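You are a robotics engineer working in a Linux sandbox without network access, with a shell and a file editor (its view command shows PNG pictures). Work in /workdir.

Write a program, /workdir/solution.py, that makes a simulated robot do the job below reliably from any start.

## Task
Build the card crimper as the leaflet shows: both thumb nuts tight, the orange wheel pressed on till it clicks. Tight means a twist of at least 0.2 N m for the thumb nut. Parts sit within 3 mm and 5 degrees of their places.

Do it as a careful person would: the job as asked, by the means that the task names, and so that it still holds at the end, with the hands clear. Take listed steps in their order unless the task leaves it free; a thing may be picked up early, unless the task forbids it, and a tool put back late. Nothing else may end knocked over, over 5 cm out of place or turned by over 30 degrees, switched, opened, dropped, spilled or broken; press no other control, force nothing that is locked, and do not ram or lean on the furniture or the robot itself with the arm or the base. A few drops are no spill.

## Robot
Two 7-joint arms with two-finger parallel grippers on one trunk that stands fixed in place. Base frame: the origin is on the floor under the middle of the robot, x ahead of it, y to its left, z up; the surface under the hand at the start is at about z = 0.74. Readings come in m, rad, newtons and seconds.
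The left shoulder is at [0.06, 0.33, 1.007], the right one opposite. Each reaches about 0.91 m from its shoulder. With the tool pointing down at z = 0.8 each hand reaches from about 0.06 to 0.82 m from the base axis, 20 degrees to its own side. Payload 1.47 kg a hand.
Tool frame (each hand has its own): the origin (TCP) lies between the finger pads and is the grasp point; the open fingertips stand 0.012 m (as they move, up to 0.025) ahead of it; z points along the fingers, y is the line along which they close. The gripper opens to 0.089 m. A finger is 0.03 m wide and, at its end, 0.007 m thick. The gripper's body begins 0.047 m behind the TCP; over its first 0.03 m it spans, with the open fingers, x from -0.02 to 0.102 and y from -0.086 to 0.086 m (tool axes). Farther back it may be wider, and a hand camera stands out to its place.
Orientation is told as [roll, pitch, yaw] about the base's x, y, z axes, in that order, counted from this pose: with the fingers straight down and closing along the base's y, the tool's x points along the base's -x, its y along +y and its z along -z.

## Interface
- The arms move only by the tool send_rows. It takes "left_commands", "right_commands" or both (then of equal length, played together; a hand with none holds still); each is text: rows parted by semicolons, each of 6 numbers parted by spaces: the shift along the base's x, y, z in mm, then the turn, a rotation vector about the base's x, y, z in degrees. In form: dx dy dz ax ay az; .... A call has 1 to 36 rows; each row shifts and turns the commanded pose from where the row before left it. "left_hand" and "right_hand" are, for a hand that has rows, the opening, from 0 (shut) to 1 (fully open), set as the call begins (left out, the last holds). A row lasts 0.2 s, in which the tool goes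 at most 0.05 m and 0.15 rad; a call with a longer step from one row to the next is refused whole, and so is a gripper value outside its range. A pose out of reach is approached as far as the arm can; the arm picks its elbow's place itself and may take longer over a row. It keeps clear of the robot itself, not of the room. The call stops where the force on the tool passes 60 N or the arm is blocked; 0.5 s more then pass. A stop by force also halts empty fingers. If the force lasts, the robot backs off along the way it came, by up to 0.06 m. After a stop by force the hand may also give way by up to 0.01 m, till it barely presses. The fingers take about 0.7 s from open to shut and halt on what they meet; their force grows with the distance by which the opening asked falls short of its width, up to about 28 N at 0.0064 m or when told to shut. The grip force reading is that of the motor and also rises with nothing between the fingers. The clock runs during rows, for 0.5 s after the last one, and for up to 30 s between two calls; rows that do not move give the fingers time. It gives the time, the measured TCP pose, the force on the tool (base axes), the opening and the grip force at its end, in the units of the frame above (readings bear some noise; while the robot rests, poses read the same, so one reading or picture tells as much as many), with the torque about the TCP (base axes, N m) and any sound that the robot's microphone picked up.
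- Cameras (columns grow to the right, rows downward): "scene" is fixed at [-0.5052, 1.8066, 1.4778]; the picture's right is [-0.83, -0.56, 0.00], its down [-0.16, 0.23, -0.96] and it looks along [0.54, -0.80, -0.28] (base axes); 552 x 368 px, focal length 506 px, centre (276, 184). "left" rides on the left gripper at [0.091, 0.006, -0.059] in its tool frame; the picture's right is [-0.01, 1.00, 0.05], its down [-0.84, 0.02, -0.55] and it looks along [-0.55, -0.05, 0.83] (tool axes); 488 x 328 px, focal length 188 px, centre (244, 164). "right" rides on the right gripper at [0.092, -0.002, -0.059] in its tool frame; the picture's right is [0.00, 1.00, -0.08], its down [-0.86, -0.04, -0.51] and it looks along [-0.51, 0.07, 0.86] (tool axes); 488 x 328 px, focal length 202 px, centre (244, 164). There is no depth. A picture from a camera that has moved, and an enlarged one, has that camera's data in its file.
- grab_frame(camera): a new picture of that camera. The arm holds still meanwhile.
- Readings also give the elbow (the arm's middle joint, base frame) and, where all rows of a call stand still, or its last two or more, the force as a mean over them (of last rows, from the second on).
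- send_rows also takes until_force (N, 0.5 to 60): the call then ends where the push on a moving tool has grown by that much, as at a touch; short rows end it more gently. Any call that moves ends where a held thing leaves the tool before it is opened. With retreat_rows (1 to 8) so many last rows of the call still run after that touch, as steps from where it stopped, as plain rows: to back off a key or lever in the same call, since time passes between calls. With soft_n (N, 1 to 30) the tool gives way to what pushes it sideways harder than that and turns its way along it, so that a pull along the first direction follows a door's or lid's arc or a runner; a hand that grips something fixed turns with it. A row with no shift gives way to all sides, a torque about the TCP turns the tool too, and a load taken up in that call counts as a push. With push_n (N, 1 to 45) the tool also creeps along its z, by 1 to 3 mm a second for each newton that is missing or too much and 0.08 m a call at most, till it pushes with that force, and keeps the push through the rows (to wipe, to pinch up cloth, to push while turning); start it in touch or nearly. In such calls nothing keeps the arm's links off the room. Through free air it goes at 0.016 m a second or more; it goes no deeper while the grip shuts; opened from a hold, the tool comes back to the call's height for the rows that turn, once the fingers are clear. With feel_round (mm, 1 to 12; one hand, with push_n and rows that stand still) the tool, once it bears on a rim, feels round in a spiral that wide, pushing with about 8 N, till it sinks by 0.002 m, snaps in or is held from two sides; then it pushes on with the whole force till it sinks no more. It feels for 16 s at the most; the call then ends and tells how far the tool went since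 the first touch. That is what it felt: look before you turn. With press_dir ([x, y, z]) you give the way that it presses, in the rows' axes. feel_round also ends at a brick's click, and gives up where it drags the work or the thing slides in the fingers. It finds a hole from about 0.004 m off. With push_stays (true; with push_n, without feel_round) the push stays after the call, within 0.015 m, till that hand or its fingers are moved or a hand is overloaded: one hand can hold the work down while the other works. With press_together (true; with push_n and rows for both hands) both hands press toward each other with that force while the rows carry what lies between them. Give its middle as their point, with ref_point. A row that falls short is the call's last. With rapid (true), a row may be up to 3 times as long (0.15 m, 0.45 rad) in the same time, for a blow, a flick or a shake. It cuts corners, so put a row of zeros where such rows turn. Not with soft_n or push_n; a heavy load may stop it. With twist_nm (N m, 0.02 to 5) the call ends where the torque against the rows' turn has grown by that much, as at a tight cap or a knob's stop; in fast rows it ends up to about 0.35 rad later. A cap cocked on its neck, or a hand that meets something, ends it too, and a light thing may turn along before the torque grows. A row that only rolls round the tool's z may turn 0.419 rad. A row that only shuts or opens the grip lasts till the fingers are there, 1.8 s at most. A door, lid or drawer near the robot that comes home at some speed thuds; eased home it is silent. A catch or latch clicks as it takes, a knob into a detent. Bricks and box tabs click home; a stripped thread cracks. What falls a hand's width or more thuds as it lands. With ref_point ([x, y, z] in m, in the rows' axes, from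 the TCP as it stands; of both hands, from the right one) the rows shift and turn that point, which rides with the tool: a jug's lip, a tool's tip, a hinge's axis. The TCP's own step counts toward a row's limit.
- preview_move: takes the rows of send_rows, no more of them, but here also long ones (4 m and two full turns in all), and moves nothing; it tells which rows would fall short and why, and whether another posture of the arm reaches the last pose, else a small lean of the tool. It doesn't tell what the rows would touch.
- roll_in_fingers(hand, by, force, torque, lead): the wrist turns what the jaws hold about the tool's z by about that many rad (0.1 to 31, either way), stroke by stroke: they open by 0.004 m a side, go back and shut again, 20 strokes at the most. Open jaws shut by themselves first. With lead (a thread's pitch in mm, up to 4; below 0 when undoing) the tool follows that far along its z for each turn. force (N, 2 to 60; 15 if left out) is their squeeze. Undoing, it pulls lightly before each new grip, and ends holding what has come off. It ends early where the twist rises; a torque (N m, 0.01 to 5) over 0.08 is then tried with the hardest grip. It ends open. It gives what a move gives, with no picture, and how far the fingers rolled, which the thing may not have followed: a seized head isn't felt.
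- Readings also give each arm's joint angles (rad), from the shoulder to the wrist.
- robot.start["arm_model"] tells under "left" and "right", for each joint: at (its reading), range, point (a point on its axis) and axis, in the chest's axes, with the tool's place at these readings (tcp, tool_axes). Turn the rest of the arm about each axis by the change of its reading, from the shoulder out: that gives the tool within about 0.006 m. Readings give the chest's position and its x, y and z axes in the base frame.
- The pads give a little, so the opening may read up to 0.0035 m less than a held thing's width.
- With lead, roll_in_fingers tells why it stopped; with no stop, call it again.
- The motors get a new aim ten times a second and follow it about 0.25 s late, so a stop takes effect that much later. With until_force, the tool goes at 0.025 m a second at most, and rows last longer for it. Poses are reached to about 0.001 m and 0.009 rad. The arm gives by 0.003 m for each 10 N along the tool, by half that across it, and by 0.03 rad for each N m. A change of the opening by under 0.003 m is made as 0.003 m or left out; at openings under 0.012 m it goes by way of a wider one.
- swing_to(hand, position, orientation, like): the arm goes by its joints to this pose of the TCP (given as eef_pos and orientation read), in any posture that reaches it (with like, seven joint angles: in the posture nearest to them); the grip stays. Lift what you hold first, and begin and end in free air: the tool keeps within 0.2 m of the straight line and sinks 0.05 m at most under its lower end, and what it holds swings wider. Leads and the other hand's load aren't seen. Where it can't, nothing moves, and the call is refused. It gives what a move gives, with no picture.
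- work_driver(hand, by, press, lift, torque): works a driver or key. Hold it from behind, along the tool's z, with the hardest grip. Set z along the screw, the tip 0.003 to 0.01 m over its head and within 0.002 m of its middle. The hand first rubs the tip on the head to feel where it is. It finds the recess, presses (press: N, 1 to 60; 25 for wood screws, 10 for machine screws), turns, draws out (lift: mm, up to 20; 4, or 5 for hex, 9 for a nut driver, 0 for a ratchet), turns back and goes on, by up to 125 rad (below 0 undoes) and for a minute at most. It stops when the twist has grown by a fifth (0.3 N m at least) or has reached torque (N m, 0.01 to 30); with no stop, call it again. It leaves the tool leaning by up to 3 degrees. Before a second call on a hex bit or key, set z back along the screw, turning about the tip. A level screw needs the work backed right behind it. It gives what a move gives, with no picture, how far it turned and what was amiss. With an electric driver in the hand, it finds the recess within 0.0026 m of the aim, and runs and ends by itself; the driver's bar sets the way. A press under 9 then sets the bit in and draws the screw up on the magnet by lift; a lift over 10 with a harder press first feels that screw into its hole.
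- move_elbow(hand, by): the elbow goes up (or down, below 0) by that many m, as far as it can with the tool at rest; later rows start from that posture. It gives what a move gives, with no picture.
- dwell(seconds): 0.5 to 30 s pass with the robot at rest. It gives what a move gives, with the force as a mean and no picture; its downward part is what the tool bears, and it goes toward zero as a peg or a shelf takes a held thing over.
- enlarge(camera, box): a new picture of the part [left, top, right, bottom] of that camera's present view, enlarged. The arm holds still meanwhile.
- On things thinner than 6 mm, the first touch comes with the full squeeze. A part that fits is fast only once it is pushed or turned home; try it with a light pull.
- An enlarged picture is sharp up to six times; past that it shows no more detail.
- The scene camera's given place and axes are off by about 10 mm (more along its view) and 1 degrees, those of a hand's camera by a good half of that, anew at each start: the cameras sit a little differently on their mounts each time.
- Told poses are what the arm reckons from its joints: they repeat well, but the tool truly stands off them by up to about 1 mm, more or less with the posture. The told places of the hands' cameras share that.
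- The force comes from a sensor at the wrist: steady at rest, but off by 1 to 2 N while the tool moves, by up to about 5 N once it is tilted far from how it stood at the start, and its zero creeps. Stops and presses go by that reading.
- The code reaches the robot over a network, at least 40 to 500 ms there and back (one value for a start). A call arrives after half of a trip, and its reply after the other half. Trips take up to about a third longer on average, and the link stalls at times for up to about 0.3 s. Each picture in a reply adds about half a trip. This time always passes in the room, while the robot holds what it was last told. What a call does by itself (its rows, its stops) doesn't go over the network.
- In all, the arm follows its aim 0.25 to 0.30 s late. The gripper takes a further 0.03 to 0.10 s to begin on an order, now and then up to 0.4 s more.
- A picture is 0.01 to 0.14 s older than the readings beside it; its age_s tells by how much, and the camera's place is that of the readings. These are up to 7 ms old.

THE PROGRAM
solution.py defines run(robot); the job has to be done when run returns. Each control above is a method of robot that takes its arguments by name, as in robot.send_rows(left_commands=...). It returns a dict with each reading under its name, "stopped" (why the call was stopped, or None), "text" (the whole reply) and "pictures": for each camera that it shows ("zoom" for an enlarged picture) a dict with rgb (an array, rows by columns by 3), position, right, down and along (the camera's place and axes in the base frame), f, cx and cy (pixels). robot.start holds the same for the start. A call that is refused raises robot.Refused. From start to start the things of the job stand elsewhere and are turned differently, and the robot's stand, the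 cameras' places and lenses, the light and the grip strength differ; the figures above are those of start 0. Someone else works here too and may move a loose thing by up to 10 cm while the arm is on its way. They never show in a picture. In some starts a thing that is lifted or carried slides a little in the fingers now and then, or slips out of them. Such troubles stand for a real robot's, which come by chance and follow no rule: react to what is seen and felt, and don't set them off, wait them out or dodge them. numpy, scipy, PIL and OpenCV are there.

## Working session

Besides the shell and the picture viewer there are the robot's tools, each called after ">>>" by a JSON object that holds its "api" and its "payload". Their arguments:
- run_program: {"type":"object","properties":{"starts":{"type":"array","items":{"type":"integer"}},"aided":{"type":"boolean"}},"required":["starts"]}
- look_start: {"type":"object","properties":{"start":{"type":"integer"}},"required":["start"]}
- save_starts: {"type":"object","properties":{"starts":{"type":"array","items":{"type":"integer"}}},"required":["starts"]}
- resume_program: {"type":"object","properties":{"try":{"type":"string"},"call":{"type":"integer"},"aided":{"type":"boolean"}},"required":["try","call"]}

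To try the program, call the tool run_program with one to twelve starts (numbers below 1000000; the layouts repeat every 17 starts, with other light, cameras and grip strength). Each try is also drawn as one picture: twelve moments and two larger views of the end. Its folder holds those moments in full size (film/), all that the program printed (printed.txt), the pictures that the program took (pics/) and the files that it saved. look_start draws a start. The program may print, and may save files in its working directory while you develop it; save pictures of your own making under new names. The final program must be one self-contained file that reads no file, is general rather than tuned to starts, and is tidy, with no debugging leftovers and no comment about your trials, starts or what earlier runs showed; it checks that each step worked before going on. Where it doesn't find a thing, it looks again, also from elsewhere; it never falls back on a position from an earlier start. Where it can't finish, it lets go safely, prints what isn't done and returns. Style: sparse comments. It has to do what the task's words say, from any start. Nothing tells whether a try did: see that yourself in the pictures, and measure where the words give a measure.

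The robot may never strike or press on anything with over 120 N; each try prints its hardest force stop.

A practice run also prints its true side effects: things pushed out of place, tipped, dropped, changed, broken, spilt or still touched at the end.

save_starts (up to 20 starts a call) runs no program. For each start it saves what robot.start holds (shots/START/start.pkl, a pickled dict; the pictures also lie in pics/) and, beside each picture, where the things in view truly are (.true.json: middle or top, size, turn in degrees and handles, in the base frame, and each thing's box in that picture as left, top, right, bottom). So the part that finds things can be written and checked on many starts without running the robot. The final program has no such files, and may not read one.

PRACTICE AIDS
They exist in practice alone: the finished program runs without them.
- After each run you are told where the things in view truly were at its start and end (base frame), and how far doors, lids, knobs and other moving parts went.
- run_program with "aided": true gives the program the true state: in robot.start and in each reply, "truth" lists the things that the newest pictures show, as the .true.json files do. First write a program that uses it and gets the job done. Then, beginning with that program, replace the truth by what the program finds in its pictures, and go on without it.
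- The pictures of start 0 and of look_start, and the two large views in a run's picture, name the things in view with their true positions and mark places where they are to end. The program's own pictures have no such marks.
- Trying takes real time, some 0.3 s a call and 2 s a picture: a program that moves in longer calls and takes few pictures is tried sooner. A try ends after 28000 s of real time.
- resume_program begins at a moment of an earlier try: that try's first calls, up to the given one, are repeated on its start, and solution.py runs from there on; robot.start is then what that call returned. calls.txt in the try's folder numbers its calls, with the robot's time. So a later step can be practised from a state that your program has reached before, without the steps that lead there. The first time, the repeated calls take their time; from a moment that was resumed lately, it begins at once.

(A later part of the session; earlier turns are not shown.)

>>> {"api": "run_program", "payload": {"starts": [204,206,207,209,216,217,218,219,220]}}

```text
start 204: the program ran to its end; ended at 1578 s after 633 calls; force stops 0; side effects: none; picture: runs/027_start204/film.png
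truly, at the start (base frame, m): crimper base middle [0.645, 0.112, 0.802], turned 105.0 degrees; slotted cheek middle [0.677, 0.424, 0.794], turned -118.0 degrees; bearing block middle [0.727, -0.254, 0.762], turned 95.0 degrees; feed table middle [0.673, 0.226, 0.763], turned -165.0 degrees; slotted cheek middle [0.692, 0.341, 0.794], turned 52.0 degrees; bearing block middle [0.595, -0.071, 0.762], turned 3.0 degrees; feed table middle [0.599, 0.379, 0.771], turned 100.0 degrees; long drive roller middle [0.755, -0.161, 0.771], turned 10.0 degrees; red roller middle [0.687, -0.165, 0.771], turned -170.0 degrees; top bar middle [0.536, 0.337, 0.766], turned 128.0 degrees; thumb nut middle [0.566, -0.112, 0.759], turned 96.0 degrees; thumb nut middle [0.579, -0.265, 0.759], turned 4.0 degrees; hand wheel middle [0.603, -0.199, 0.763], turned 60.0 degrees; peg board middle [0.612, 0.354, 0.751], turned -84.0 degrees
truly, at the end (base frame, m): crimper base middle [0.457, 0.121, 0.802], turned -82.0 degrees; slotted cheek middle [0.448, 0.178, 0.797], turned -81.0 degrees; bearing block middle [0.465, 0.064, 0.828], turned -81.0 degrees; feed table middle [0.513, 0.129, 0.774], turned 98.0 degrees; slotted cheek middle [0.465, 0.064, 0.797], turned 99.0 degrees; bearing block middle [0.448, 0.178, 0.828], turned 98.0 degrees; feed table middle [0.402, 0.113, 0.774], turned -82.0 degrees; long drive roller middle [0.458, 0.114, 0.782], turned 8.0 degrees; red roller middle [0.457, 0.121, 0.809], turned 8.0 degrees; top bar middle [0.468, 0.123, 0.845], turned -82.0 degrees; thumb nut middle [0.488, 0.067, 0.858], turned 116.0 degrees; thumb nut middle [0.472, 0.181, 0.858], turned 22.0 degrees; hand wheel middle [0.468, 0.04, 0.782], turned -172.0 degrees; peg board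 middle [0.612, 0.354, 0.751], turned -84.0 degrees; green tea towel middle [0.666, -0.406, 0.76], its own corners [[0.559, -0.46, 0.751], [0.626, -0.369, 0.741], [0.738, -0.374, 0.741], [0.737, -0.532, 0.741]], 31% lying open
DONE 633 1577.9

start 206: the program ran to its end; ended at 1287 s after 496 calls; force stops 0; side effects: none; picture: runs/027_start206/film.png
truly, at the start (base frame, m): crimper base middle [0.563, -0.048, 0.805], turned -48.0 degrees; slotted cheek middle [0.694, 0.263, 0.796], turned 148.0 degrees; bearing block middle [0.518, -0.318, 0.764], turned 71.0 degrees; feed table middle [0.63, 0.135, 0.773], turned 137.0 degrees; slotted cheek middle [0.68, 0.177, 0.796], turned 77.0 degrees; bearing block middle [0.57, -0.22, 0.764], turned 114.0 degrees; feed table middle [0.578, 0.235, 0.773], turned 83.0 degrees; long drive roller middle [0.68, -0.306, 0.773], turned 14.0 degrees; red roller middle [0.61, -0.315, 0.773], turned -166.0 degrees; top bar middle [0.511, 0.225, 0.768], turned 80.0 degrees; thumb nut middle [0.656, -0.187, 0.76], turned -91.0 degrees; thumb nut middle [0.496, -0.269, 0.76], turned -57.0 degrees; hand wheel middle [0.558, -0.421, 0.765], turned -71.0 degrees; peg board middle [0.609, 0.205, 0.753], turned -103.0 degrees; roller board middle [0.59, -0.32, 0.758], turned -76.0 degrees
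truly, at the end (base frame, m): crimper base middle [0.386, 0.021, 0.805], turned -61.0 degrees; slotted cheek middle [0.414, -0.031, 0.799], turned 118.0 degrees; bearing block middle [0.358, 0.072, 0.831], turned 119.0 degrees; feed table middle [0.435, 0.048, 0.776], turned 119.0 degrees; slotted cheek middle [0.357, 0.072, 0.799], turned 119.0 degrees; feed table middle [0.336, -0.006, 0.776], turned 119.0 degrees; long drive roller middle [0.39, 0.013, 0.784], turned 29.0 degrees; red roller middle [0.385, 0.021, 0.812], turned 29.0 degrees; top bar middle [0.396, 0.027, 0.848], turned -61.0 degrees; thumb nut middle [0.434, -0.02, 0.862], turned -142.0 degrees; thumb nut middle [0.378, 0.083, 0.862], turned -78.0 degrees; hand wheel middle [0.426, -0.053, 0.784], turned 29.0 degrees; green tea towel middle [0.554, -0.567, 0.762], its own corners [[0.44, -0.607, 0.753], [0.518, -0.525, 0.742], [0.629, -0.545, 0.742], [0.608, -0.702, 0.743]], 31% lying open; roller board middle [0.59, -0.32, 0.758], turned -76.0 degrees; peg board middle [0.609, 0.205, 0.753], turned -103.0 degrees
DONE 496 1287.0

start 207: the program ran to its end; ended at 1374 s after 581 calls; force stops 0; side effects: none; picture: runs/027_start207/film.png
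truly, at the start (base frame, m): crimper base middle [0.599, -0.08, 0.798], turned -21.0 degrees; slotted cheek middle [0.682, 0.23, 0.79], turned 115.0 degrees; bearing block middle [0.511, -0.303, 0.759], turned -159.0 degrees; feed table middle [0.689, 0.071, 0.764], turned 99.0 degrees; slotted cheek middle [0.673, 0.169, 0.79], turned 144.0 degrees; bearing block middle [0.736, -0.437, 0.75], turned 102.0 degrees; feed table middle [0.587, 0.209, 0.767], turned -88.0 degrees; long drive roller middle [0.724, -0.298, 0.767], turned 26.0 degrees; red roller middle [0.661, -0.32, 0.767], turned -154.0 degrees; top bar middle [0.509, 0.222, 0.763], turned 75.0 degrees; thumb nut middle [0.593, -0.343, 0.756], turned 86.0 degrees; thumb nut middle [0.634, -0.223, 0.756], turned -91.0 degrees; hand wheel middle [0.634, -0.422, 0.76], turned -119.0 degrees; peg board middle [0.599, 0.187, 0.748], turned -103.0 degrees; roller board middle [0.644, -0.328, 0.754], turned -64.0 degrees
truly, at the end (base frame, m): crimper base middle [0.421, -0.05, 0.798], turned -57.0 degrees; slotted cheek middle [0.452, -0.097, 0.793], turned 123.0 degrees; bearing block middle [0.391, -0.004, 0.822], turned -57.0 degrees; feed table middle [0.467, -0.021, 0.771], turned 123.0 degrees; slotted cheek middle [0.391, -0.004, 0.793], turned 123.0 degrees; bearing block middle [0.452, -0.097, 0.822], turned -57.0 degrees; feed table middle [0.377, -0.08, 0.771], turned -57.0 degrees; long drive roller middle [0.426, -0.057, 0.778], turned 33.0 degrees; red roller middle [0.422, -0.051, 0.805], turned -147.0 degrees; top bar middle [0.431, -0.045, 0.839], turned -57.0 degrees; thumb nut middle [0.41, 0.009, 0.852], turned -65.0 degrees; thumb nut middle [0.471, -0.085, 0.852], turned 76.0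 degrees; hand wheel middle [0.465, -0.117, 0.778], turned 33.0 degrees; peg board middle [0.599, 0.187, 0.748], turned -103.0 degrees; roller board middle [0.644, -0.328, 0.754], turned -64.0 degrees; green tea towel middle [0.634, -0.599, 0.76], its own corners [[0.524, -0.65, 0.755], [0.595, -0.558, 0.739], [0.708, -0.571, 0.739], [0.701, -0.73, 0.739]], 32% lying open
DONE 581 1374.3

start 209: the program ran to its end; ended at 1514 s after 611 calls; force stops 0; side effects: none; picture: runs/027_start209/film.png
truly, at the start (base frame, m): crimper base middle [0.615, -0.014, 0.793], turned 100.0 degrees; slotted cheek middle [0.765, 0.295, 0.785], turned -21.0 degrees; bearing block middle [0.634, -0.188, 0.753], turned -8.0 degrees; feed table middle [0.81, 0.154, 0.762], turned -121.0 degrees; slotted cheek middle [0.763, 0.224, 0.785], turned 86.0 degrees; bearing block middle [0.686, -0.187, 0.753], turned 116.0 degrees; feed table middle [0.677, 0.301, 0.762], turned 87.0 degrees; long drive roller middle [0.762, -0.292, 0.762], turned -1.0 degrees; red roller middle [0.694, -0.282, 0.762], turned 179.0 degrees; top bar middle [0.605, 0.257, 0.758], turned -65.0 degrees; thumb nut middle [0.667, -0.373, 0.75], turned 162.0 degrees; thumb nut middle [0.613, -0.147, 0.74], turned 56.0 degrees; hand wheel middle [0.593, -0.364, 0.754], turned 179.0 degrees; roller board middle [0.674, -0.281, 0.748], turned -91.0 degrees; peg board middle [0.702, 0.248, 0.743], turned -91.0 degrees
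truly, at the end (base frame, m): crimper base middle [0.416, 0.012, 0.793], turned -79.0 degrees; slotted cheek middle [0.427, -0.045, 0.788], turned 102.0 degrees; bearing block middle [0.405, 0.068, 0.819], turned 102.0 degrees; feed table middle [0.471, 0.023, 0.765], turned -79.0 degrees; slotted cheek middle [0.405, 0.069, 0.788], turned -78.0 degrees; bearing block middle [0.427, -0.045, 0.819], turned -78.0 degrees; feed table middle [0.362, 0.001, 0.765], turned -79.0 degrees; long drive roller middle [0.417, 0.004, 0.773], turned 11.0 degrees; red roller middle [0.416, 0.011, 0.8], turned 11.0 degrees; top bar middle [0.427, 0.015, 0.836], turned -79.0 degrees; thumb nut middle [0.45, -0.04, 0.849], turned -74.0 degrees; thumb nut middle [0.428, 0.073, 0.849], turned 77.0 degrees; hand wheel middle [0.431, -0.068, 0.773], turned 11.0 degrees; green tea towel middle [0.605, -0.518, 0.752], its own corners [[0.489, -0.551, 0.743], [0.573, -0.474, 0.732], [0.682, -0.5, 0.732], [0.651, -0.656, 0.733]], 31% lying open
DONE 611 1513.8

start 216: the program ran to its end; ended at 1320 s after 574 calls; force stops 0; side effects: none; picture: runs/027_start216/film.png
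truly, at the start (base frame, m): crimper base middle [0.528, 0.053, 0.789], turned -123.0 degrees; slotted cheek middle [0.681, 0.378, 0.781], turned 156.0 degrees; bearing block middle [0.811, -0.161, 0.743], turned -173.0 degrees; feed table middle [0.682, 0.231, 0.76], turned 53.0 degrees; slotted cheek middle [0.684, 0.303, 0.781], turned -53.0 degrees; bearing block middle [0.501, -0.22, 0.751], turned -151.0 degrees; feed table middle [0.594, 0.367, 0.76], turned -103.0 degrees; long drive roller middle [0.694, -0.194, 0.759], turned 8.0 degrees; red roller middle [0.63, -0.194, 0.759], turned -172.0 degrees; top bar middle [0.5, 0.328, 0.756], turned -110.0 degrees; thumb nut middle [0.624, -0.095, 0.748], turned 6.0 degrees; thumb nut middle [0.502, -0.086, 0.739], turned 93.0 degrees; hand wheel middle [0.546, -0.334, 0.747], turned -67.0 degrees; peg board middle [0.606, 0.31, 0.741], turned -91.0 degrees
truly, at the end (base frame, m): crimper base middle [0.384, 0.056, 0.789], turned -83.0 degrees; slotted cheek middle [0.377, 0.11, 0.784], turned 97.0 degrees; bearing block middle [0.391, 0.002, 0.813], turned -83.0 degrees; feed table middle [0.436, 0.062, 0.763], turned -83.0 degrees; slotted cheek middle [0.391, 0.002, 0.784], turned -83.0 degrees; bearing block middle [0.377, 0.109, 0.813], turned -83.0 degrees; feed table middle [0.332, 0.049, 0.763], turned -83.0 degrees; long drive roller middle [0.385, 0.048, 0.77], turned -172.0 degrees; red roller middle [0.385, 0.056, 0.796], turned -173.0 degrees; top bar middle [0.395, 0.056, 0.829], turned -83.0 degrees; thumb nut middle [0.412, 0.005, 0.841], turned -130.0 degrees; thumb nut middle [0.398, 0.112, 0.841], turned -109.0 degrees; hand wheel middle [0.394, -0.021, 0.77], turned 8.0 degrees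; green tea towel middle [0.602, -0.452, 0.751], its own corners [[0.492, -0.502, 0.742], [0.563, -0.413, 0.732], [0.675, -0.423, 0.732], [0.668, -0.581, 0.732]], 31% lying open; peg board middle [0.606, 0.31, 0.741], turned -91.0 degrees; roller board middle [0.61, -0.197, 0.746], turned -82.0 degrees
DONE 574 1320.1

start 217: the program ran to its end; ended at 1209 s after 484 calls; force stops 0; side effects: none; picture: runs/027_start217/film.png
truly, at the start (base frame, m): crimper base middle [0.603, -0.043, 0.808], turned -84.0 degrees; slotted cheek middle [0.734, 0.33, 0.8], turned -90.0 degrees; bearing block middle [0.758, -0.149, 0.768], turned 154.0 degrees; feed table middle [0.743, 0.17, 0.777], turned -147.0 degrees; slotted cheek middle [0.724, 0.234, 0.8], turned 172.0 degrees; bearing block middle [0.553, -0.368, 0.758], turned 29.0 degrees; feed table middle [0.643, 0.35, 0.777], turned 89.0 degrees; long drive roller middle [0.775, -0.255, 0.776], turned 11.0 degrees; red roller middle [0.705, -0.261, 0.776], turned -169.0 degrees; top bar middle [0.578, 0.264, 0.772], turned 95.0 degrees; thumb nut middle [0.564, -0.225, 0.764], turned 145.0 degrees; thumb nut middle [0.632, -0.249, 0.764], turned -133.0 degrees; hand wheel middle [0.699, -0.373, 0.768], turned 38.0 degrees; peg board middle [0.66, 0.265, 0.757], turned -89.0 degrees; roller board middle [0.685, -0.265, 0.762], turned -79.0 degrees
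truly, at the end (base frame, m): crimper base middle [0.413, 0.032, 0.808], turned -57.0 degrees; slotted cheek middle [0.445, -0.017, 0.803], turned 122.0 degrees; bearing block middle [0.445, -0.017, 0.834], turned 122.0 degrees; feed table middle [0.46, 0.063, 0.78], turned 123.0 degrees; slotted cheek middle [0.381, 0.081, 0.803], turned 123.0 degrees; bearing block middle [0.381, 0.081, 0.834], turned 123.0 degrees; feed table middle [0.365, 0.001, 0.78], turned -57.0 degrees; long drive roller middle [0.418, 0.025, 0.788], turned -147.0 degrees; red roller middle [0.413, 0.032, 0.816], turned 33.0 degrees; top bar middle [0.423, 0.038, 0.852], turned -57.0 degrees; thumb nut middle [0.401, 0.094, 0.865], turned -102.0 degrees; thumb nut middle [0.464, -0.005, 0.865], turned -9.0 degrees; hand wheel middle [0.458, -0.038, 0.788], turned 33.0 degrees; green tea towel middle [0.651, -0.527, 0.766], its own corners [[0.54, -0.574, 0.757], [0.614, -0.487, 0.746], [0.725, -0.5, 0.746], [0.714, -0.658, 0.747]], 31% lying open; peg board middle [0.66, 0.265, 0.757], turned -89.0 degrees
DONE 484 1208.8

start 218: the program ran to its end; ended at 1869 s after 796 calls; force stops 1, the hardest at 63 N; side effects: crimp cheek0 is still touched; crimp cheek1 is still touched; crimp table1 is still touched; picture: runs/027_start218/film.png
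truly, at the start (base frame, m): crimper base middle [0.592, -0.013, 0.8], turned -137.0 degrees; slotted cheek middle [0.715, 0.331, 0.793], turned 63.0 degrees; bearing block middle [0.541, -0.183, 0.765], turned -21.0 degrees; feed table middle [0.749, 0.097, 0.764], turned -64.0 degrees; slotted cheek middle [0.699, 0.244, 0.793], turned -146.0 degrees; bearing block middle [0.638, -0.147, 0.755], turned -171.0 degrees; feed table middle [0.643, 0.305, 0.772], turned -106.0 degrees; long drive roller middle [0.721, -0.281, 0.772], turned -3.0 degrees; red roller middle [0.662, -0.27, 0.772], turned 177.0 degrees; top bar middle [0.563, 0.303, 0.768], turned -108.0 degrees; thumb nut middle [0.72, -0.146, 0.753], turned -84.0 degrees; thumb nut middle [0.56, -0.299, 0.762], turned 46.0 degrees; hand wheel middle [0.585, -0.352, 0.765], turned -133.0 degrees; roller board middle [0.644, -0.269, 0.76], turned -93.0 degrees; peg board middle [0.637, 0.279, 0.755], turned -108.0 degrees
truly, at the end (base frame, m): crimper base middle [0.196, 0.042, 0.749], turned -91.0 degrees; slotted cheek middle [0.198, -0.009, 0.747], turned -91.0 degrees; bearing block middle [0.179, 0.095, 0.762], turned -91.0 degrees; feed table middle [0.232, 0.042, 0.755], turned -91.0 degrees; slotted cheek middle [0.201, 0.094, 0.745], turned -91.0 degrees; bearing block middle [0.176, -0.007, 0.763], turned 89.0 degrees; feed table middle [0.183, 0.039, 0.703], turned 90.0 degrees; long drive roller middle [0.209, 0.035, 0.738], turned -2.0 degrees; red roller middle [0.191, 0.043, 0.752], turned -2.0 degrees; top bar middle [0.172, 0.044, 0.78], turned -92.0 degrees; thumb nut middle [0.167, -0.007, 0.796], turned 149.0 degrees; thumb nut middle [0.17, 0.095, 0.794], turned -85.0 degrees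; hand wheel middle [0.619, -0.358, 0.765], turned -42.0 degrees; roller board middle [0.637, -0.276, 0.76], turned -90.0 degrees; green tea towel middle [0.617, -0.513, 0.765], its own corners [[0.504, -0.554, 0.756], [0.581, -0.471, 0.746], [0.692, -0.489, 0.746], [0.673, -0.646, 0.747]], 31% lying open; peg board middle [0.637, 0.279, 0.755], turned -108.0 degrees
FAILED at 11 RuntimeError('dev call limit')

start 219: the program ran to its end; ended at 1472 s after 467 calls; force stops 0; side effects: none; picture: runs/027_start219/film.png
truly, at the start (base frame, m): crimper base middle [0.62, -0.026, 0.798], turned 176.0 degrees; slotted cheek middle [0.739, 0.316, 0.79], turned -137.0 degrees; bearing block middle [0.581, -0.195, 0.758], turned 132.0 degrees; feed table middle [0.674, 0.099, 0.762], turned 155.0 degrees; slotted cheek middle [0.731, 0.209, 0.79], turned 82.0 degrees; bearing block middle [0.752, -0.186, 0.758], turned -57.0 degrees; feed table middle [0.672, 0.298, 0.767], turned -96.0 degrees; long drive roller middle [0.751, -0.301, 0.767], turned -1.0 degrees; red roller middle [0.682, -0.292, 0.767], turned 179.0 degrees; top bar middle [0.591, 0.257, 0.762], turned 84.0 degrees; thumb nut middle [0.541, -0.185, 0.754], turned 38.0 degrees; thumb nut middle [0.695, -0.19, 0.754], turned 96.0 degrees; hand wheel middle [0.565, -0.364, 0.759], turned 75.0 degrees; peg board middle [0.67, 0.241, 0.747], turned -94.0 degrees; roller board middle [0.662, -0.291, 0.752], turned -91.0 degrees
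truly, at the end (base frame, m): crimper base middle [0.431, -0.009, 0.798], turned -161.0 degrees; slotted cheek middle [0.376, -0.028, 0.793], turned -161.0 degrees; bearing block middle [0.581, -0.195, 0.758], turned 131.0 degrees; feed table middle [0.674, 0.099, 0.762], turned 155.0 degrees; slotted cheek middle [0.487, 0.011, 0.793], turned -161.0 degrees; bearing block middle [0.752, -0.186, 0.758], turned -57.0 degrees; feed table middle [0.671, 0.298, 0.767], turned -96.0 degrees; long drive roller middle [0.823, -0.061, 0.75], turned 172.0 degrees; red roller middle [0.682, -0.292, 0.767], turned 179.0 degrees; top bar middle [0.591, 0.257, 0.762], turned 84.0 degrees; thumb nut middle [0.541, -0.185, 0.754], turned 38.0 degrees; thumb nut middle [0.695, -0.19, 0.754], turned 96.0 degrees; hand wheel middle [0.565, -0.364, 0.759], turned 75.0 degrees; crimper leaflet middle [0.935, -0.045, 0.868], turned -91.0 degrees
FAILED at 2 RuntimeError('dev call limit')

start 220: the program ran to its end; ended at 1593 s after 650 calls; force stops 0; side effects: none; picture: runs/027_start220/film.png
truly, at the start (base frame, m): crimper base middle [0.543, 0.042, 0.807], turned 14.0 degrees; slotted cheek middle [0.669, 0.361, 0.799], turned 63.0 degrees; bearing block middle [0.559, -0.131, 0.77], turned 170.0 degrees; feed table middle [0.651, 0.235, 0.778], turned -79.0 degrees; slotted cheek middle [0.689, 0.287, 0.799], turned -177.0 degrees; bearing block middle [0.555, -0.184, 0.77], turned 134.0 degrees; feed table middle [0.73, 0.203, 0.775], turned -66.0 degrees; long drive roller middle [0.689, -0.229, 0.778], turned 4.0 degrees; red roller middle [0.626, -0.225, 0.778], turned -176.0 degrees; top bar middle [0.538, 0.266, 0.774], turned -75.0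 degrees; thumb nut middle [0.685, -0.13, 0.766], turned 3.0 degrees; thumb nut middle [0.74, -0.128, 0.758], turned -161.0 degrees; hand wheel middle [0.561, -0.344, 0.762], turned 78.0 degrees; roller board middle [0.607, -0.226, 0.765], turned -86.0 degrees; peg board middle [0.618, 0.287, 0.76], turned -75.0 degrees
truly, at the end (base frame, m): crimper base middle [0.413, 0.078, 0.807], turned -42.0 degrees; slotted cheek middle [0.374, 0.114, 0.802], turned -42.0 degrees; bearing block middle [0.454, 0.043, 0.83], turned 139.0 degrees; feed table middle [0.379, 0.04, 0.781], turned -42.0 degrees; slotted cheek middle [0.453, 0.043, 0.802], turned 138.0 degrees; bearing block middle [0.374, 0.114, 0.83], turned 138.0 degrees; feed table middle [0.448, 0.117, 0.781], turned -42.0 degrees; long drive roller middle [0.419, 0.073, 0.788], turned 48.0 degrees; red roller middle [0.414, 0.078, 0.813], turned 48.0 degrees; top bar middle [0.421, 0.086, 0.846], turned -42.0 degrees; thumb nut middle [0.467, 0.058, 0.859], turned -5.0 degrees; thumb nut middle [0.388, 0.13, 0.859], turned 168.0 degrees; hand wheel middle [0.47, 0.028, 0.788], turned 48.0 degrees; green tea towel middle [0.585, -0.478, 0.771], its own corners [[0.472, -0.521, 0.765], [0.55, -0.436, 0.75], [0.661, -0.456, 0.75], [0.64, -0.613, 0.75]], 31% lying open; peg board middle [0.618, 0.287, 0.76], turned -75.0 degrees; roller board middle [0.609, -0.22, 0.765], turned -85.0 degrees
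DONE 649 1592.6
```

```bash
cd /workdir; for s in 204 206 207 209 216 217 220; do echo == $s; grep -E "TROUBLE|LOST|miss|REFUS|RECHECK|turn|pressed|push|STEP \S+( \S+)? [1-9] " runs/027_start$s/log.txt | cut -c1-170; done
```

```text
== 204
STEP feed table 1 call 313
TROUBLE Lost('the feed table is not where it was')
STEP feed table 2 call 370
STEP feed table 3 call 390
TROUBLE Lost('the feed table is not where it was')
STEP feed table 4 call 410
  turn 163.42
  turn 110.65
  turn 57.88
  turn 2.34
  push [-0.13  0.54  0.35] [-0.6 -5.4  0.7] 
  pressed True
RECHECK True
RECHECK True
== 206
  turn -11.21
  turn -0.4
  push [-0.72  0.23  0.28] [-0.3 -5.5  1.4] 
  pressed True
RECHECK False
RECHECK True
== 207
LOST the block slipped out of the fingers [ 736.65 -436.96  821.43]
TROUBLE Lost('the block slipped out of the fingers')
STEP block 1 call 260
STEP block 2 call 281
STEP block 3 call 303
LOST the feed table slipped out of the fingers [587.21 209.12 903.92]
TROUBLE Lost('the feed table slipped out of the fingers')
STEP feed table 1 call 356
  turn -58.95
  turn -3.7
  push [13.05  0.59  0.82] [-0.3  0.4  0.9] 
  push [0.69 0.8  0.24] [-1.2 -6.4  4.3] 
  pressed True
RECHECK False
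RECHECK True
== 209
STEP feed table 1 call 330
TROUBLE Lost('the feed table is not where it was')
STEP feed table 2 call 353
  miss [ -1.48  -0.24 -13.44   0.01   0.23  -0.01] 48.8 28.73
TROUBLE Failed('the nut was not gripped')
STEP nut 1 call 466
  turn 168.37
  turn 113.19
  turn 57.66
  turn 1.11
LOST the wheel slipped out of the fingers [ 500.82 -166.22  896.07]
TROUBLE Lost('the wheel slipped out of the fingers')
STEP wheel 1 call 560
  push [-0.17  0.46  0.13] [ 3.3 -5.2  0.7] 
  pressed True
RECHECK False
RECHECK True
== 216
TROUBLE Lost('the block is not where it was')
STEP block 1 call 254
TROUBLE Lost('the block slipped out of the fingers')
STEP block 2 call 281
STEP block 3 call 301
LOST the feed table slipped out of the fingers [594.02 368.14 897.73]
TROUBLE Lost('the feed table slipped out of the fingers')
STEP feed table 1 call 355
  turn 39.56
  turn 2.78
  push [-2.36  0.46 -0.43] [-3.1 -2.4 -2. ] 
  pressed True
RECHECK True
RECHECK True
== 217
  turn -13.7
  turn -1.46
  push [0.74 0.42 0.79] [ 0.3 -5.1  3. ] 
  pressed True
RECHECK False
RECHECK True
== 220
  miss [ 0.33 -0.07 -0.34  0.   -0.   -0.01] 18.8 30.87
TROUBLE Failed('the feed table was not gripped')
STEP feed table 1 call 278
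TROUBLE Lost('the feed table is not where it was')
STEP feed table 2 call 297
  miss [-2.19 -1.04 -6.1   0.43  0.55 -0.22] 47.6 26.69
TROUBLE Failed('the nut was not gripped')
STEP nut 1 call 390
  miss [-0.59 -0.26 -4.17  0.35  0.23  0.13] 46.8 26.69
TROUBLE Failed('the nut was not gripped')
STEP nut 2 call 404
  miss [-1.56 -0.18 -7.16  0.27  0.68  0.19] 46.8 26.69
TROUBLE Failed('the nut was not gripped')
STEP nut 3 call 418
  miss [-1.   -0.27 -7.07  0.33  0.65  0.32] 47.2 26.69
TROUBLE Failed('the nut was not gripped')
STEP nut 1 call 477
  miss [-0.61 -0.73 -4.08  0.02  0.31  0.21] 47.2 26.69
TROUBLE Failed('the nut was not gripped')
STEP nut 2 call 491
  miss [-1.44 -0.97 -6.55  0.48  0.57  0.31] 46.8 26.69
TROUBLE Failed('the nut was not gripped')
STEP nut 3 call 505
  miss [-1.98 -0.91 -7.22  0.15  0.49 -0.13] 46.4 26.69
TROUBLE Failed('the nut was not gripped')
STEP nut 4 call 519
  miss [-0.82 -0.09 -6.91  0.58  0.82 -0.08] 46.4 26.69
TROUBLE Failed('the nut was not gripped')
STEP nut 5 call 533
  turn -66.01
  turn -2.32
   REFUSAL swing_to it found no way there; nothing moved
REFUSED [-0.03  0.01 -0.17  2.23  0.67  0.8   1.57] [ 0.07  0.05  0.    2.37  1.14  1.3  -2.39] [ 554.54 -354.35  930.05] [ 421.24 -106.49  926.42]
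  push [12.35  0.33  0.81] [ 0.  -0.1  1.8] 
  push [0.29 0.2  0.36] [ 1.3 -6.   5. ] 
  pressed True
RECHECK False
RECHECK True
```

```bash
cd /workdir && awk '/STEP nut/{c++} c>=2' runs/027_start218/log.txt | cut -c1-230 | head -120
```

```text
STEP nut 0 call 478
   spot nut 0 0.83 [ 720 -146  754] T0 h0.2;
  plan nut right ((0, 0, 11.5), 27.5, 0, 0, 6) cost 0.0 lean 0.0 0.0 gaps 6.0 20.0
  pick 0.86 [ 0.32  0.03  0.    0.    0.   -0.35]
  held 0.87 [ 0.04  0.06  0.17  0.14 -0.11  0.48]
  base 0.72 [-0.06 -0.2  -0.02]
   [498] stopped in row 10 (right hand): TOUCH
  lowered 6.54 True
   [499] the right tool went since the first touch: [-0.0007, -0.0007, -0.0063] | stopped in row 1 (right hand): it sank and bears again, or is held from two sides
   [500] stopped in row 4 (right hand): TOUCH
  lowered 0.44 True
  base 0.74 [ 0.45 -0.22  0.2 ]
  located 0.76 [ 0.25 -0.25  0.44] 0.09
  base 0.74 [-0.06 -0.08  0.02]
  located 0.75 [ 0.28 -0.25  6.29] 0.16
   [509] fingers rolled: 18.326 | strokes: 7
  base 0.78 [ 0.5  -0.1   0.08]
  located 0.86 [0.28 0.5  3.72] 0.14
   [516] fingers rolled: 18.326 | strokes: 7
  base 0.78 [-0.26  0.03 -0.08]
  located 0.87 [0.29 0.6  1.03] 0.08
   [523] fingers rolled: 6.929 | strokes: 8 | stopped: the twist at the wrist rose to the torque asked for
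  base 0.14 [-3.95  8.28  8.49]
find_base [395.56  28.37 746.21] -165.87 [0.14 0.13] 0.14
find_base [285.75  -3.7  746.21] -22.99 [0.13 0.14 0.77 0.58 0.77 0.58 0.58 0.77] 0.77
  base 0.59 [-0.48 -0.2   1.16]
  located 0.8 [-0.43 -0.77  0.63] 1.71
  cpu 18.38
  turn -58.17
   [539] stopped in row 19 (right hand): the force on the tool passed its limit at 63 N
  base 0.12 [0.14 0.56 0.37]
find_base [234.34  41.56 746.21] -91.53 [0.12 0.12 0.25 0.26 0.26 0.24 0.24 0.24] 0.27
find_base [279.64 -10.12 746.21] 123.81 [0.16 0.17] 0.17
find_base [274.83 -15.42 746.21] 114.44 [0.24 0.26] 0.26
find_base [274.6   -3.71 746.21] -58.44 [0.26 0.23] 0.26
  turn -18.43
  base 0.13 [-4.31  2.22  2.26]
find_base [255.76  23.16 746.21] -97.89 [0.15 0.13 0.24 0.22 0.24 0.23 0.24 0.23] 0.24
find_base [274.27  -3.27 746.21] -77.42 [0.22 0.15] 0.22
find_base [268.91  -3.24 746.21] 92.44 [0.24 0.27] 0.27
find_base [280.07   8.36 746.21] 90.71 [0.25 0.27] 0.27
  turn 0.04
STEP wheel 0 call 575
   spot wheel 0 0.77 [ 584 -352  766] T0 h8.4;
  plan wheel right ((0, 0, 15), 41.6, -28, 0, 6) cost 83.8 lean 28.0 63.03 gaps 20.0 20.0
  pick 0.85 [ 0.88 -0.1   0.    0.   -0.    0.23]
  held 0.98 [ 0.37  0.05 -0.48 -0.54 -0.04 -0.23]
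  base 0.12 [ 0.72 -2.22  0.06]
find_base [257.63  35.35 746.21] -92.41 [0.2  0.19 0.3  0.3  0.27 0.27 0.26 0.29] 0.31
find_base [283.2  -10.89 746.21] -87.09 [0.27 0.23] 0.27
find_base [270.67   0.82 746.21] -74.01 [0.34 0.32] 0.34
find_base [275.88  -0.82 746.21] 97.39 [0.28 0.32] 0.32
TROUBLE Failed('the base was not found')
  held 0.97 [-0.12 -0.01  0.08 -0.1  -0.06 -0.31]
   [612] stopped in row 16 (right hand): TOUCH
  lowered -0.12 True
STEP wheel 1 call 614
   spot wheel 0 0.79 [ 398 -233  758] T0 h0.0;
  plan wheel right ((0, 0, 15), 41.6, -28, 0, 3) cost 95.8 lean 28.0 63.03 gaps 20.0 20.0
  pick 0.84 [ 1.07  0.5   0.    0.   -0.    0.22]
  held 0.99 [-0.5   0.06  0.46  0.09 -0.   -0.07]
  base 0.12 [-0.2  -0.49  0.16]
find_base [245.04  38.4  746.21] -90.84 [0.21 0.19 0.29 0.29 0.3  0.29 0.28 0.27] 0.32
find_base [283.01 -11.13 746.21] -86.45 [0.26 0.24] 0.26
find_base [271.79   0.73 746.21] 105.87 [0.3  0.32] 0.32
find_base [276.     0.1  746.21] 99.15 [0.29 0.3 ] 0.3
TROUBLE Failed('the base was not found')
  held 0.98 [ 1.14  0.04 -0.45  0.1  -0.18  0.86]
   [652] stopped in row 16 (right hand): TOUCH
  lowered -0.16 True
STEP wheel 2 call 654
   spot wheel 0 0.78 [ 401 -233  758] T0 h-0.2;
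  plan wheel right ((0, 0, 15), 41.6, -36, 0, 3) cost 96.6 lean 36.0 54.0 gaps 20.0 20.0
  pick 0.87 [ 0.88  0.7   0.   -0.   -0.    0.35]
  held 0.97 [ 0.3  -0.02 -0.74 -0.29  0.28 -0.19]
  base 0.11 [-1.33 -0.1   0.03]
find_base [225.38  33.99 746.21] -82.08 [0.2  0.18 0.29 0.3  0.25 0.27 0.27 0.27] 0.3
find_base [283.5  -10.8  746.21] -86.57 [0.26 0.24] 0.26
find_base [272.46  -0.93 746.21] 103.67 [0.28 0.29] 0.29
find_base [275.67   0.91 746.21] 97.72 [0.29 0.33] 0.33
TROUBLE Failed('the base was not found')
  held 0.96 [ 1.12  0.04 -0.71  0.14 -3.98  0.09]
   [692] stopped in row 16 (right hand): TOUCH
  lowered -0.14 True
STEP wheel 3 call 694
   spot wheel 0 0.73 [ 459 -323  758] T0 h-0.2;
  plan wheel right ((0, 0, 15), 41.6, -28, 0, 6) cost 98.8 lean 28.0 63.03 gaps 20.0 20.0
  pick 0.83 [ 0.56 -0.01  0.    0.   -0.    0.54]
  held 0.96 [ 0.75  0.09  0.2   0.27 -0.44  0.38]
  base 0.11 [ 0.25 -1.41  0.32]
find_base [225.41  33.27 746.21] -81.86 [0.19 0.22 0.27 0.31 0.3  0.28 0.28 0.24] 0.31
find_base [283.29 -10.79 746.21] -87.0 [0.28 0.23] 0.28
find_base [271.99   2.55 746.21] 107.15 [0.29 0.33] 0.33
find_base [275.69  -3.05 746.21] 96.09 [0.28 0.32] 0.32
TROUBLE Failed('the base was not found')
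  held 0.96 [-0.11  0.02  0.06  0.33 -0.05  0.42]
   [732] stopped in row 16 (right hand): TOUCH
  lowered -0.05 True
STEP wheel 4 call 734
   spot wheel 0 0.78 [ 399 -233  758] T0 h-0.2;
  plan wheel right ((0, 0, 15), 41.6, -28, 0, 0) cost 107.8 lean 28.0 63.03 gaps 20.0 20.0
  pick 0.82 [0.52 0.38 0.   0.   0.   0.14]
  held 0.96 [ 0.04  0.06 -0.47  0.58 -1.38  0.53]
  base 0.12 [-1.1   0.    0.48]
find_base [225.84  35.2  746.21] -80.97 [0.21 0.2  0.22 0.25 0.29 0.28 0.22 0.23] 0.29
find_base [282.93 -10.66 746.21] -86.47 [0.26 0.23] 0.26
find_base [273.14   0.22 746.21] 106.18 [0.28 0.31] 0.31
find_base [275.47  -3.04 746.21] 96.19 [0.31 0.35] 0.35
TROUBLE Failed('the base was not found')
   [769] heard: thud | stopped (right hand): the held thing left the tool
   spot wheel 0 0.93 [ 622 -350  766] T180 h8.5;
STEP wheel 5 call 781
   spot wheel 0 0.85 [ 622 -350  766] T180 h8.1;
  plan wheel right ((0, 0, 15), 41.6, 152, 0, 0) cost 107.8 lean 28.0 62.0 gaps 20.0 20.0
  pick 0.84 [ 0.36 -0.32  0.   -0.    0.    0.23]
   [792] stopped in row 10 (right hand): TOUCH
  miss [ -6.89   0.17 -14.45  -0.41   0.86  -0.3 ] 58.9 38.52
TROUBLE Failed('the wheel was not gripped')
STEP wheel 6 call 794
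^^^^^^^^^^^^^^^^^^^^^^^^^^^^^^^^^^^^^^^^^^^^^^^^^^^^^^^^^^^^^^^^
```

```bash
cd /workdir && cat show.py; python3 show.py 027_start218 506 526 | cut -c1-330
```

```text
exec(open('/workdir/dev.py').read())
D=pickle.load(open(glob.glob(f'/workdir/runs/{sys.argv[1]}/log.pkl')[0],'rb'))
for e in D['log']:
    if int(sys.argv[2])<=e['n']<=int(sys.argv[3]) and e['name'] not in('enlarge','grab_frame'):
        a=e['args']; h='left' if ('left_commands' in a or a.get('hand')=='left') else 'right'
        r=e['reply']; g=lambda k:np.array(r[h+'_'+k])
        print(e['n'],e['name'][:5],h[0],round(r['t'],1),(g('eef_pos')*1000).round(1),np.degrees(g('orientation')).round(1),'F',g('contact_force'),'M',g('moment'),'gap',round(g('finger_gap')*1000,1),g('grip_force'),(r['stopped'] or '')[:70])
507 send_ r 1130.1 [346.5  -0.9 908.7] [   0.2    0.  -128.8] F [-0.3  0.1  0.2] M [-0.03 -0.03 -0.03] gap 39.6 0.1 
508 send_ r 1133.3 [346.5  -0.6 878.9] [   0.2    0.  -128.8] F [-0.1  0.   0.2] M [ 0.   -0.01 -0.02] gap 39.6 0.1 
509 roll_ r 1196.6 [346.3  -1.2 876.4] [ 0.  -0.1 80.4] F [ 0.1  0.2 -0.1] M [-0.04  0.04 -0.01] gap 37.3 0.1 
510 send_ r 1199.0 [346.   -1.4 916.1] [ 0.  -0.1 80.4] F [ 0.   0.4 -0.1] M [-0.07  0.02 -0.03] gap 37.3 0.2 
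513 swing r 1204.1 [346.6  -0.7 914.7] [   0.1   -0.2 -129. ] F [ 0.   0.1 -0.3] M [-0.03  0.03 -0.01] gap 37.3 0.0 
514 send_ r 1205.3 [346.6  -1.5 906. ] [  -0.4    0.  -128.5] F [0.1 0.  0.1] M [-0.01  0.04 -0.02] gap 40.5 0.0 
515 send_ r 1208.5 [347.   -1.1 875.7] [  -0.3    0.  -128.5] F [ 0.  -0.1  0. ] M [ 0.01  0.02 -0.01] gap 40.5 0.1 
516 roll_ r 1270.2 [345.9  -0.3 873.2] [-0.9  0.3 81. ] F [0.1 0.1 0.5] M [-0.03  0.03 -0.02] gap 38.9 0.1 
517 send_ r 1272.7 [345.    0.1 913. ] [-0.9  0.3 81. ] F [0.  0.2 0.1] M [-0.04  0.01 -0.02] gap 38.9 0.0 
520 swing r 1278.0 [346.2  -0.5 914.4] [   0.     0.2 -129. ] F [0.1 0.1 0.3] M [-0.02  0.05 -0.02] gap 38.9 0.0 
521 send_ r 1279.2 [346.2  -1.4 903. ] [  -0.1   -0.2 -128.7] F [0.1 0.2 0.3] M [-0.04  0.04 -0.02] gap 38.9 0.1 
522 send_ r 1282.4 [346.4  -1.2 872.9] [  -0.1   -0.2 -128.7] F [0.1 0.4 0.6] M [-0.07  0.04 -0.01] gap 38.9 0.0 
523 roll_ r 1339.2 [343.7   0.5 872.6] [  -0.2   -0.5 -125.1] F [-0.1  0.3  0.4] M [-0.05  0.01 -0.03] gap 38.9 0.0 the twist at the wrist rose to the torque asked for
524 send_ r 1341.6 [344.8   1.1 912.4] [  -0.2   -0.5 -125.1] F [0.  0.5 0.1] M [-0.08  0.01 -0.02] gap 38.9 0.1 
526 swing r 1345.2 [347.   60.1 988.4] [  0.1   0.  -40. ] F [0.2 0.7 0.5] M [-0.11  0.04 -0.01] gap 38.9 0.0 
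```

View /workdir/runs/027_start218/film.png

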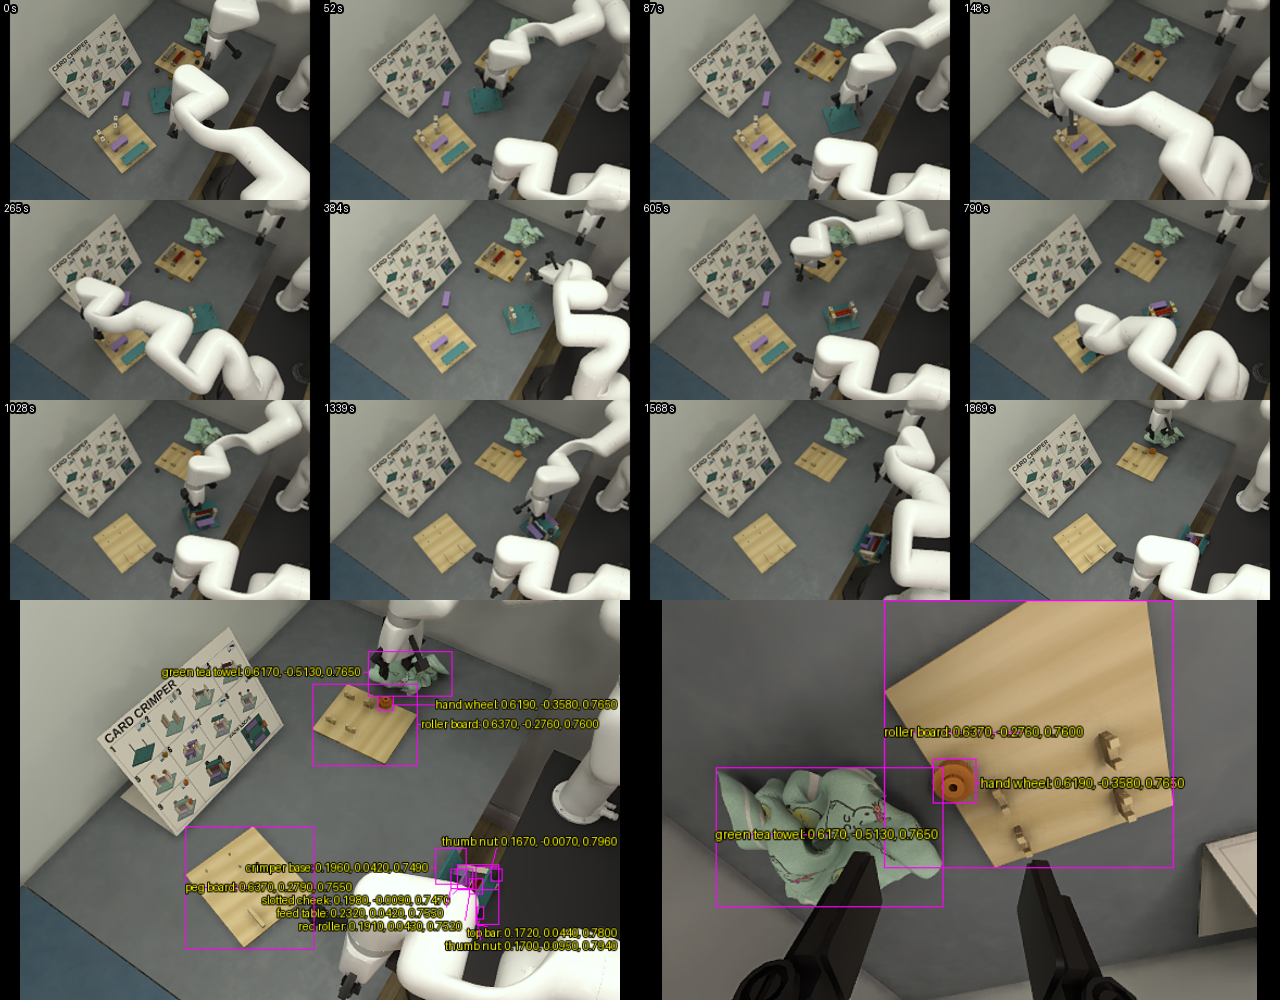

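```bash
cd /workdir && for s in 204 206 207 209 216 217 220; do echo == $s; awk '/STEP nut/{c++} c>=1' runs/027_start$s/log.txt | grep -E -A2 "fingers rolled" | grep -v '^--' | cut -c1-130 | paste -sd' ' | sed -e 's/  */ /g' -e 's/\[\([0-9]*\)\] fingers/\n[\1]/g' -e 's/the twist at the wrist rose to the torque asked for/TORQUE/g'; done
```

```text
== 204
 
[495] rolled: 18.5 | strokes: 7 base 0.76 [ 0.87 -0.12 0.05] located 0.84 [0.23 0.61 3.74] 0.13 
[502] rolled: 18.5 | strokes: 7 base 0.75 [-0.19 0.05 -0.08] located 0.85 [0.11 0.55 1.05] 0.18 
[509] rolled: 3.787 | strokes: 4 | stopped: TORQUE base 0.71 [-0.55 0.03 -0.18] located 0.73 [-0.1 0.34 -0.19] 0.06 
[542] rolled: 18.85 | strokes: 7 base 0.72 [ 0.32 -0.15 -0.13] located 0.82 [0.12 0.32 3.6 ] 0.26 
[549] rolled: 18.85 | strokes: 7 base 0.72 [ 0.12 0.16 -0.02] located 0.8 [0.07 0.34 0.24] 0.14 
[556] rolled: 2.304 | strokes: 3 | stopped: TORQUE base 0.71 [-0.4 0.37 0.52] located 0.77 [-0.16 0.22 -0.09] 0.04 
[624] rolled: 0.0 | strokes: 2 | stopped: TORQUE RECHECK True base 0.74 [0.28 0.65 0.17] 
[630] rolled: 0.0 | strokes: 2 | stopped: TORQUE RECHECK True base 0.7 [ 0.19 -0.56 -0.19]
== 206
 
[369] rolled: 18.5 | strokes: 7 base 0.75 [ 0.47 -0.39 -0.2 ] located 0.83 [ 0.46 -0.25 5.1 ] 0.1 
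[376] rolled: 18.5 | strokes: 7 base 0.76 [-0.16 0.36 0.05] located 0.78 [ 0.25 -0.22 1.52] 0.33 
[383] rolled: 8.098 | strokes: 5 | stopped: TORQUE base 0.8 [-4.82 -1.21 -3.88] located 0.86 [ 0.28 -0.01 0.4 ] 0.18 
[415] rolled: 18.326 | strokes: 7 base 0.78 [-0.14 0.23 0.13] located 0.84 [ 0.56 -0.28 4.87] 0.14 
[422] rolled: 18.326 | strokes: 7 base 0.78 [-0.07 0.06 0.01] located 0.83 [ 0.62 -0.4 1.8 ] 0.17 
[429] rolled: 8.011 | strokes: 6 | stopped: TORQUE base 0.79 [ 8.53 10.44 -12.36] located 0.84 [ 0.38 -0.08 0.35] 0.38 
[484] rolled: 0.0 | strokes: 0 | stopped: the jaws are shut, and hold nothing RECHECK False base 0.1 [ 0.05 -0.09 0.11] 
[493] rolled: 0.0 | strokes: 2 | stopped: TORQUE RECHECK True base 0.79 [-0.27 -0.23 -0.2 ]
== 207
 
[466] rolled: 18.326 | strokes: 7 base 0.78 [ 0.31 -0.28 0.06] located 0.79 [-0.49 -0.59 2.95] 0.16 
[473] rolled: 15.882 | strokes: 8 | stopped: TORQUE base 0.74 [-0.47 0.22 0.25] located 0.82 [-0.23 -0.05 0.16] 0.65 
[506] rolled: 18.5 | strokes: 7 base 0.72 [ 0.23 -0.04 0.01] located 0.75 [-0.36 -0.43 2.79] 0.14 
[513] rolled: 15.394 | strokes: 8 | stopped: TORQUE base 0.81 [-0.21 -0.08 -0.04] located 0.86 [-0.18 0.07 0.57] 0.11 
[569] rolled: 0.0 | strokes: 0 | stopped: the jaws are shut, and hold nothing RECHECK False base 0.15 [ 1.23 -0.82 1.5 ] 
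[578] rolled: 0.384 | strokes: 2 | stopped: TORQUE RECHECK True base 0.79 [-0.56 -0.32 -0.06]
== 209
 
[436] rolled: 18.326 | strokes: 7 base 0.79 [-0.39 -0.23 -0.06] located 0.86 [-0.07 0.78 3.44] 0.17 
[443] rolled: 18.326 | strokes: 7 base 0.79 [-0.21 -0.15 -0.19] located 0.86 [0.07 0.53 0.1 ] 0.19 
[450] rolled: 2.653 | strokes: 4 | stopped: TORQUE base 0.77 [ 0.04 -0.08 -0.03] located 0.68 [-0.21 0.27 0.04] 0.28 
[497] rolled: 18.5 | strokes: 7 base 0.72 [ 0.06 -0.31 -0.37] located 0.76 [-0.25 0.67 3.2 ] 0.09 
[504] rolled: 18.5 | strokes: 7 base 0.74 [-0.34 0.14 0.18] located 0.76 [-0.27 0.77 0.51] 0.18 
[511] rolled: 2.164 | strokes: 3 | stopped: TORQUE base 0.74 [0.15 0.12 0.33] located 0.67 [-0.17 0.35 -0.08] 0.19 
[602] rolled: 0.0 | strokes: 0 | stopped: the jaws are shut, and hold nothing RECHECK False base 0.76 [-3.02 12.37 2.32] 
[608] rolled: 0.0 | strokes: 2 | stopped: TORQUE RECHECK True base 0.73 [ 0.41 -0.11 0.03]
== 216
 
[465] rolled: 19.024 | strokes: 7 base 0.69 [ 0.68 0.67 -0.45] located 0.76 [-0.02 -0.44 2.23] 0.23 
[472] rolled: 16.598 | strokes: 8 | stopped: TORQUE base 0.81 [-0.08 -0.28 0.13] located 0.87 [0.06 0.01 0.45] 0.11 
[505] rolled: 18.326 | strokes: 7 base 0.8 [0.13 0.18 0.02] located 0.87 [-0.06 -0.4 2.46] 0.22 
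[512] rolled: 16.773 | strokes: 8 | stopped: TORQUE base 0.77 [-0.08 -0.22 -0.19] located 0.74 [ 0.09 -0.46 -0.07] 0.15 
[565] rolled: 0.017 | strokes: 2 | stopped: TORQUE RECHECK True base 0.8 [ 0.15 1.64 -0.24] 
[571] rolled: 0.017 | strokes: 2 | stopped: TORQUE RECHECK True base 0.75 [-0.09 -0.43 -0.09]
== 217
 
[374] rolled: 18.326 | strokes: 7 base 0.75 [-0.18 0.18 -0.25] located 0.71 [ 0.02 -0.72 3.55] 0.16 
[381] rolled: 17.872 | strokes: 8 | stopped: TORQUE base 0.77 [0.08 0.16 0.39] located 0.81 [-0.07 -0.44 0.21] 0.11 
[413] rolled: 18.5 | strokes: 7 base 0.8 [ 0.08 0.64 -0.04] located 0.79 [ 0.1 -0.64 2.99] 0.35 
[420] rolled: 17.872 | strokes: 8 | stopped: TORQUE base 0.83 [ 0.06 -0.13 -0.15] located 0.87 [ 0.19 -0.19 0.47] 0.12 
[472] rolled: 0.0 | strokes: 0 | stopped: the jaws are shut, and hold nothing RECHECK False base 0.11 [ -8.03 0.68 -10.06] 
[481] rolled: 0.279 | strokes: 2 | stopped: TORQUE RECHECK True base 0.71 [ 0.16 0.43 -0.15]
== 220
 
[447] rolled: 18.326 | strokes: 7 base 0.7 [0.04 0.19 0.13] located 0.75 [-0.06 0.04 3.27] 0.4 
[454] rolled: 18.326 | strokes: 7 base 0.72 [-0.01 -0.13 0.02] located 0.72 [-0.08 0.07 0.54] 0.46 
[461] rolled: 7.086 | strokes: 5 | stopped: TORQUE base 0.79 [-0.12 -0.09 -0.16] located 0.79 [ 0.16 -0.53 -0.08] 0.48 
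[563] rolled: 19.024 | strokes: 7 base 0.79 [-0.08 -0.05 -0.07] located 0.7 [ 0.1 -0.14 3.2 ] 0.38 
[570] rolled: 18.675 | strokes: 7 base 0.79 [-0.06 0.13 -0.05] located 0.68 [ 0.09 -0.02 0.4 ] 0.38 
[577] rolled: 5.55 | strokes: 4 | stopped: TORQUE base 0.78 [ 0.44 -0.04 -0.09] located 0.75 [-0.12 -0.16 -0.2 ] 0.52 
[637] rolled: 0.017 | strokes: 1 | stopped: the grip shut on nothing RECHECK False base 0.12 [ 0. 2.39 -1.03] 
[646] rolled: 0.017 | strokes: 2 | stopped: TORQUE RECHECK True base 0.73 [0.28 0.17 0.21]
```

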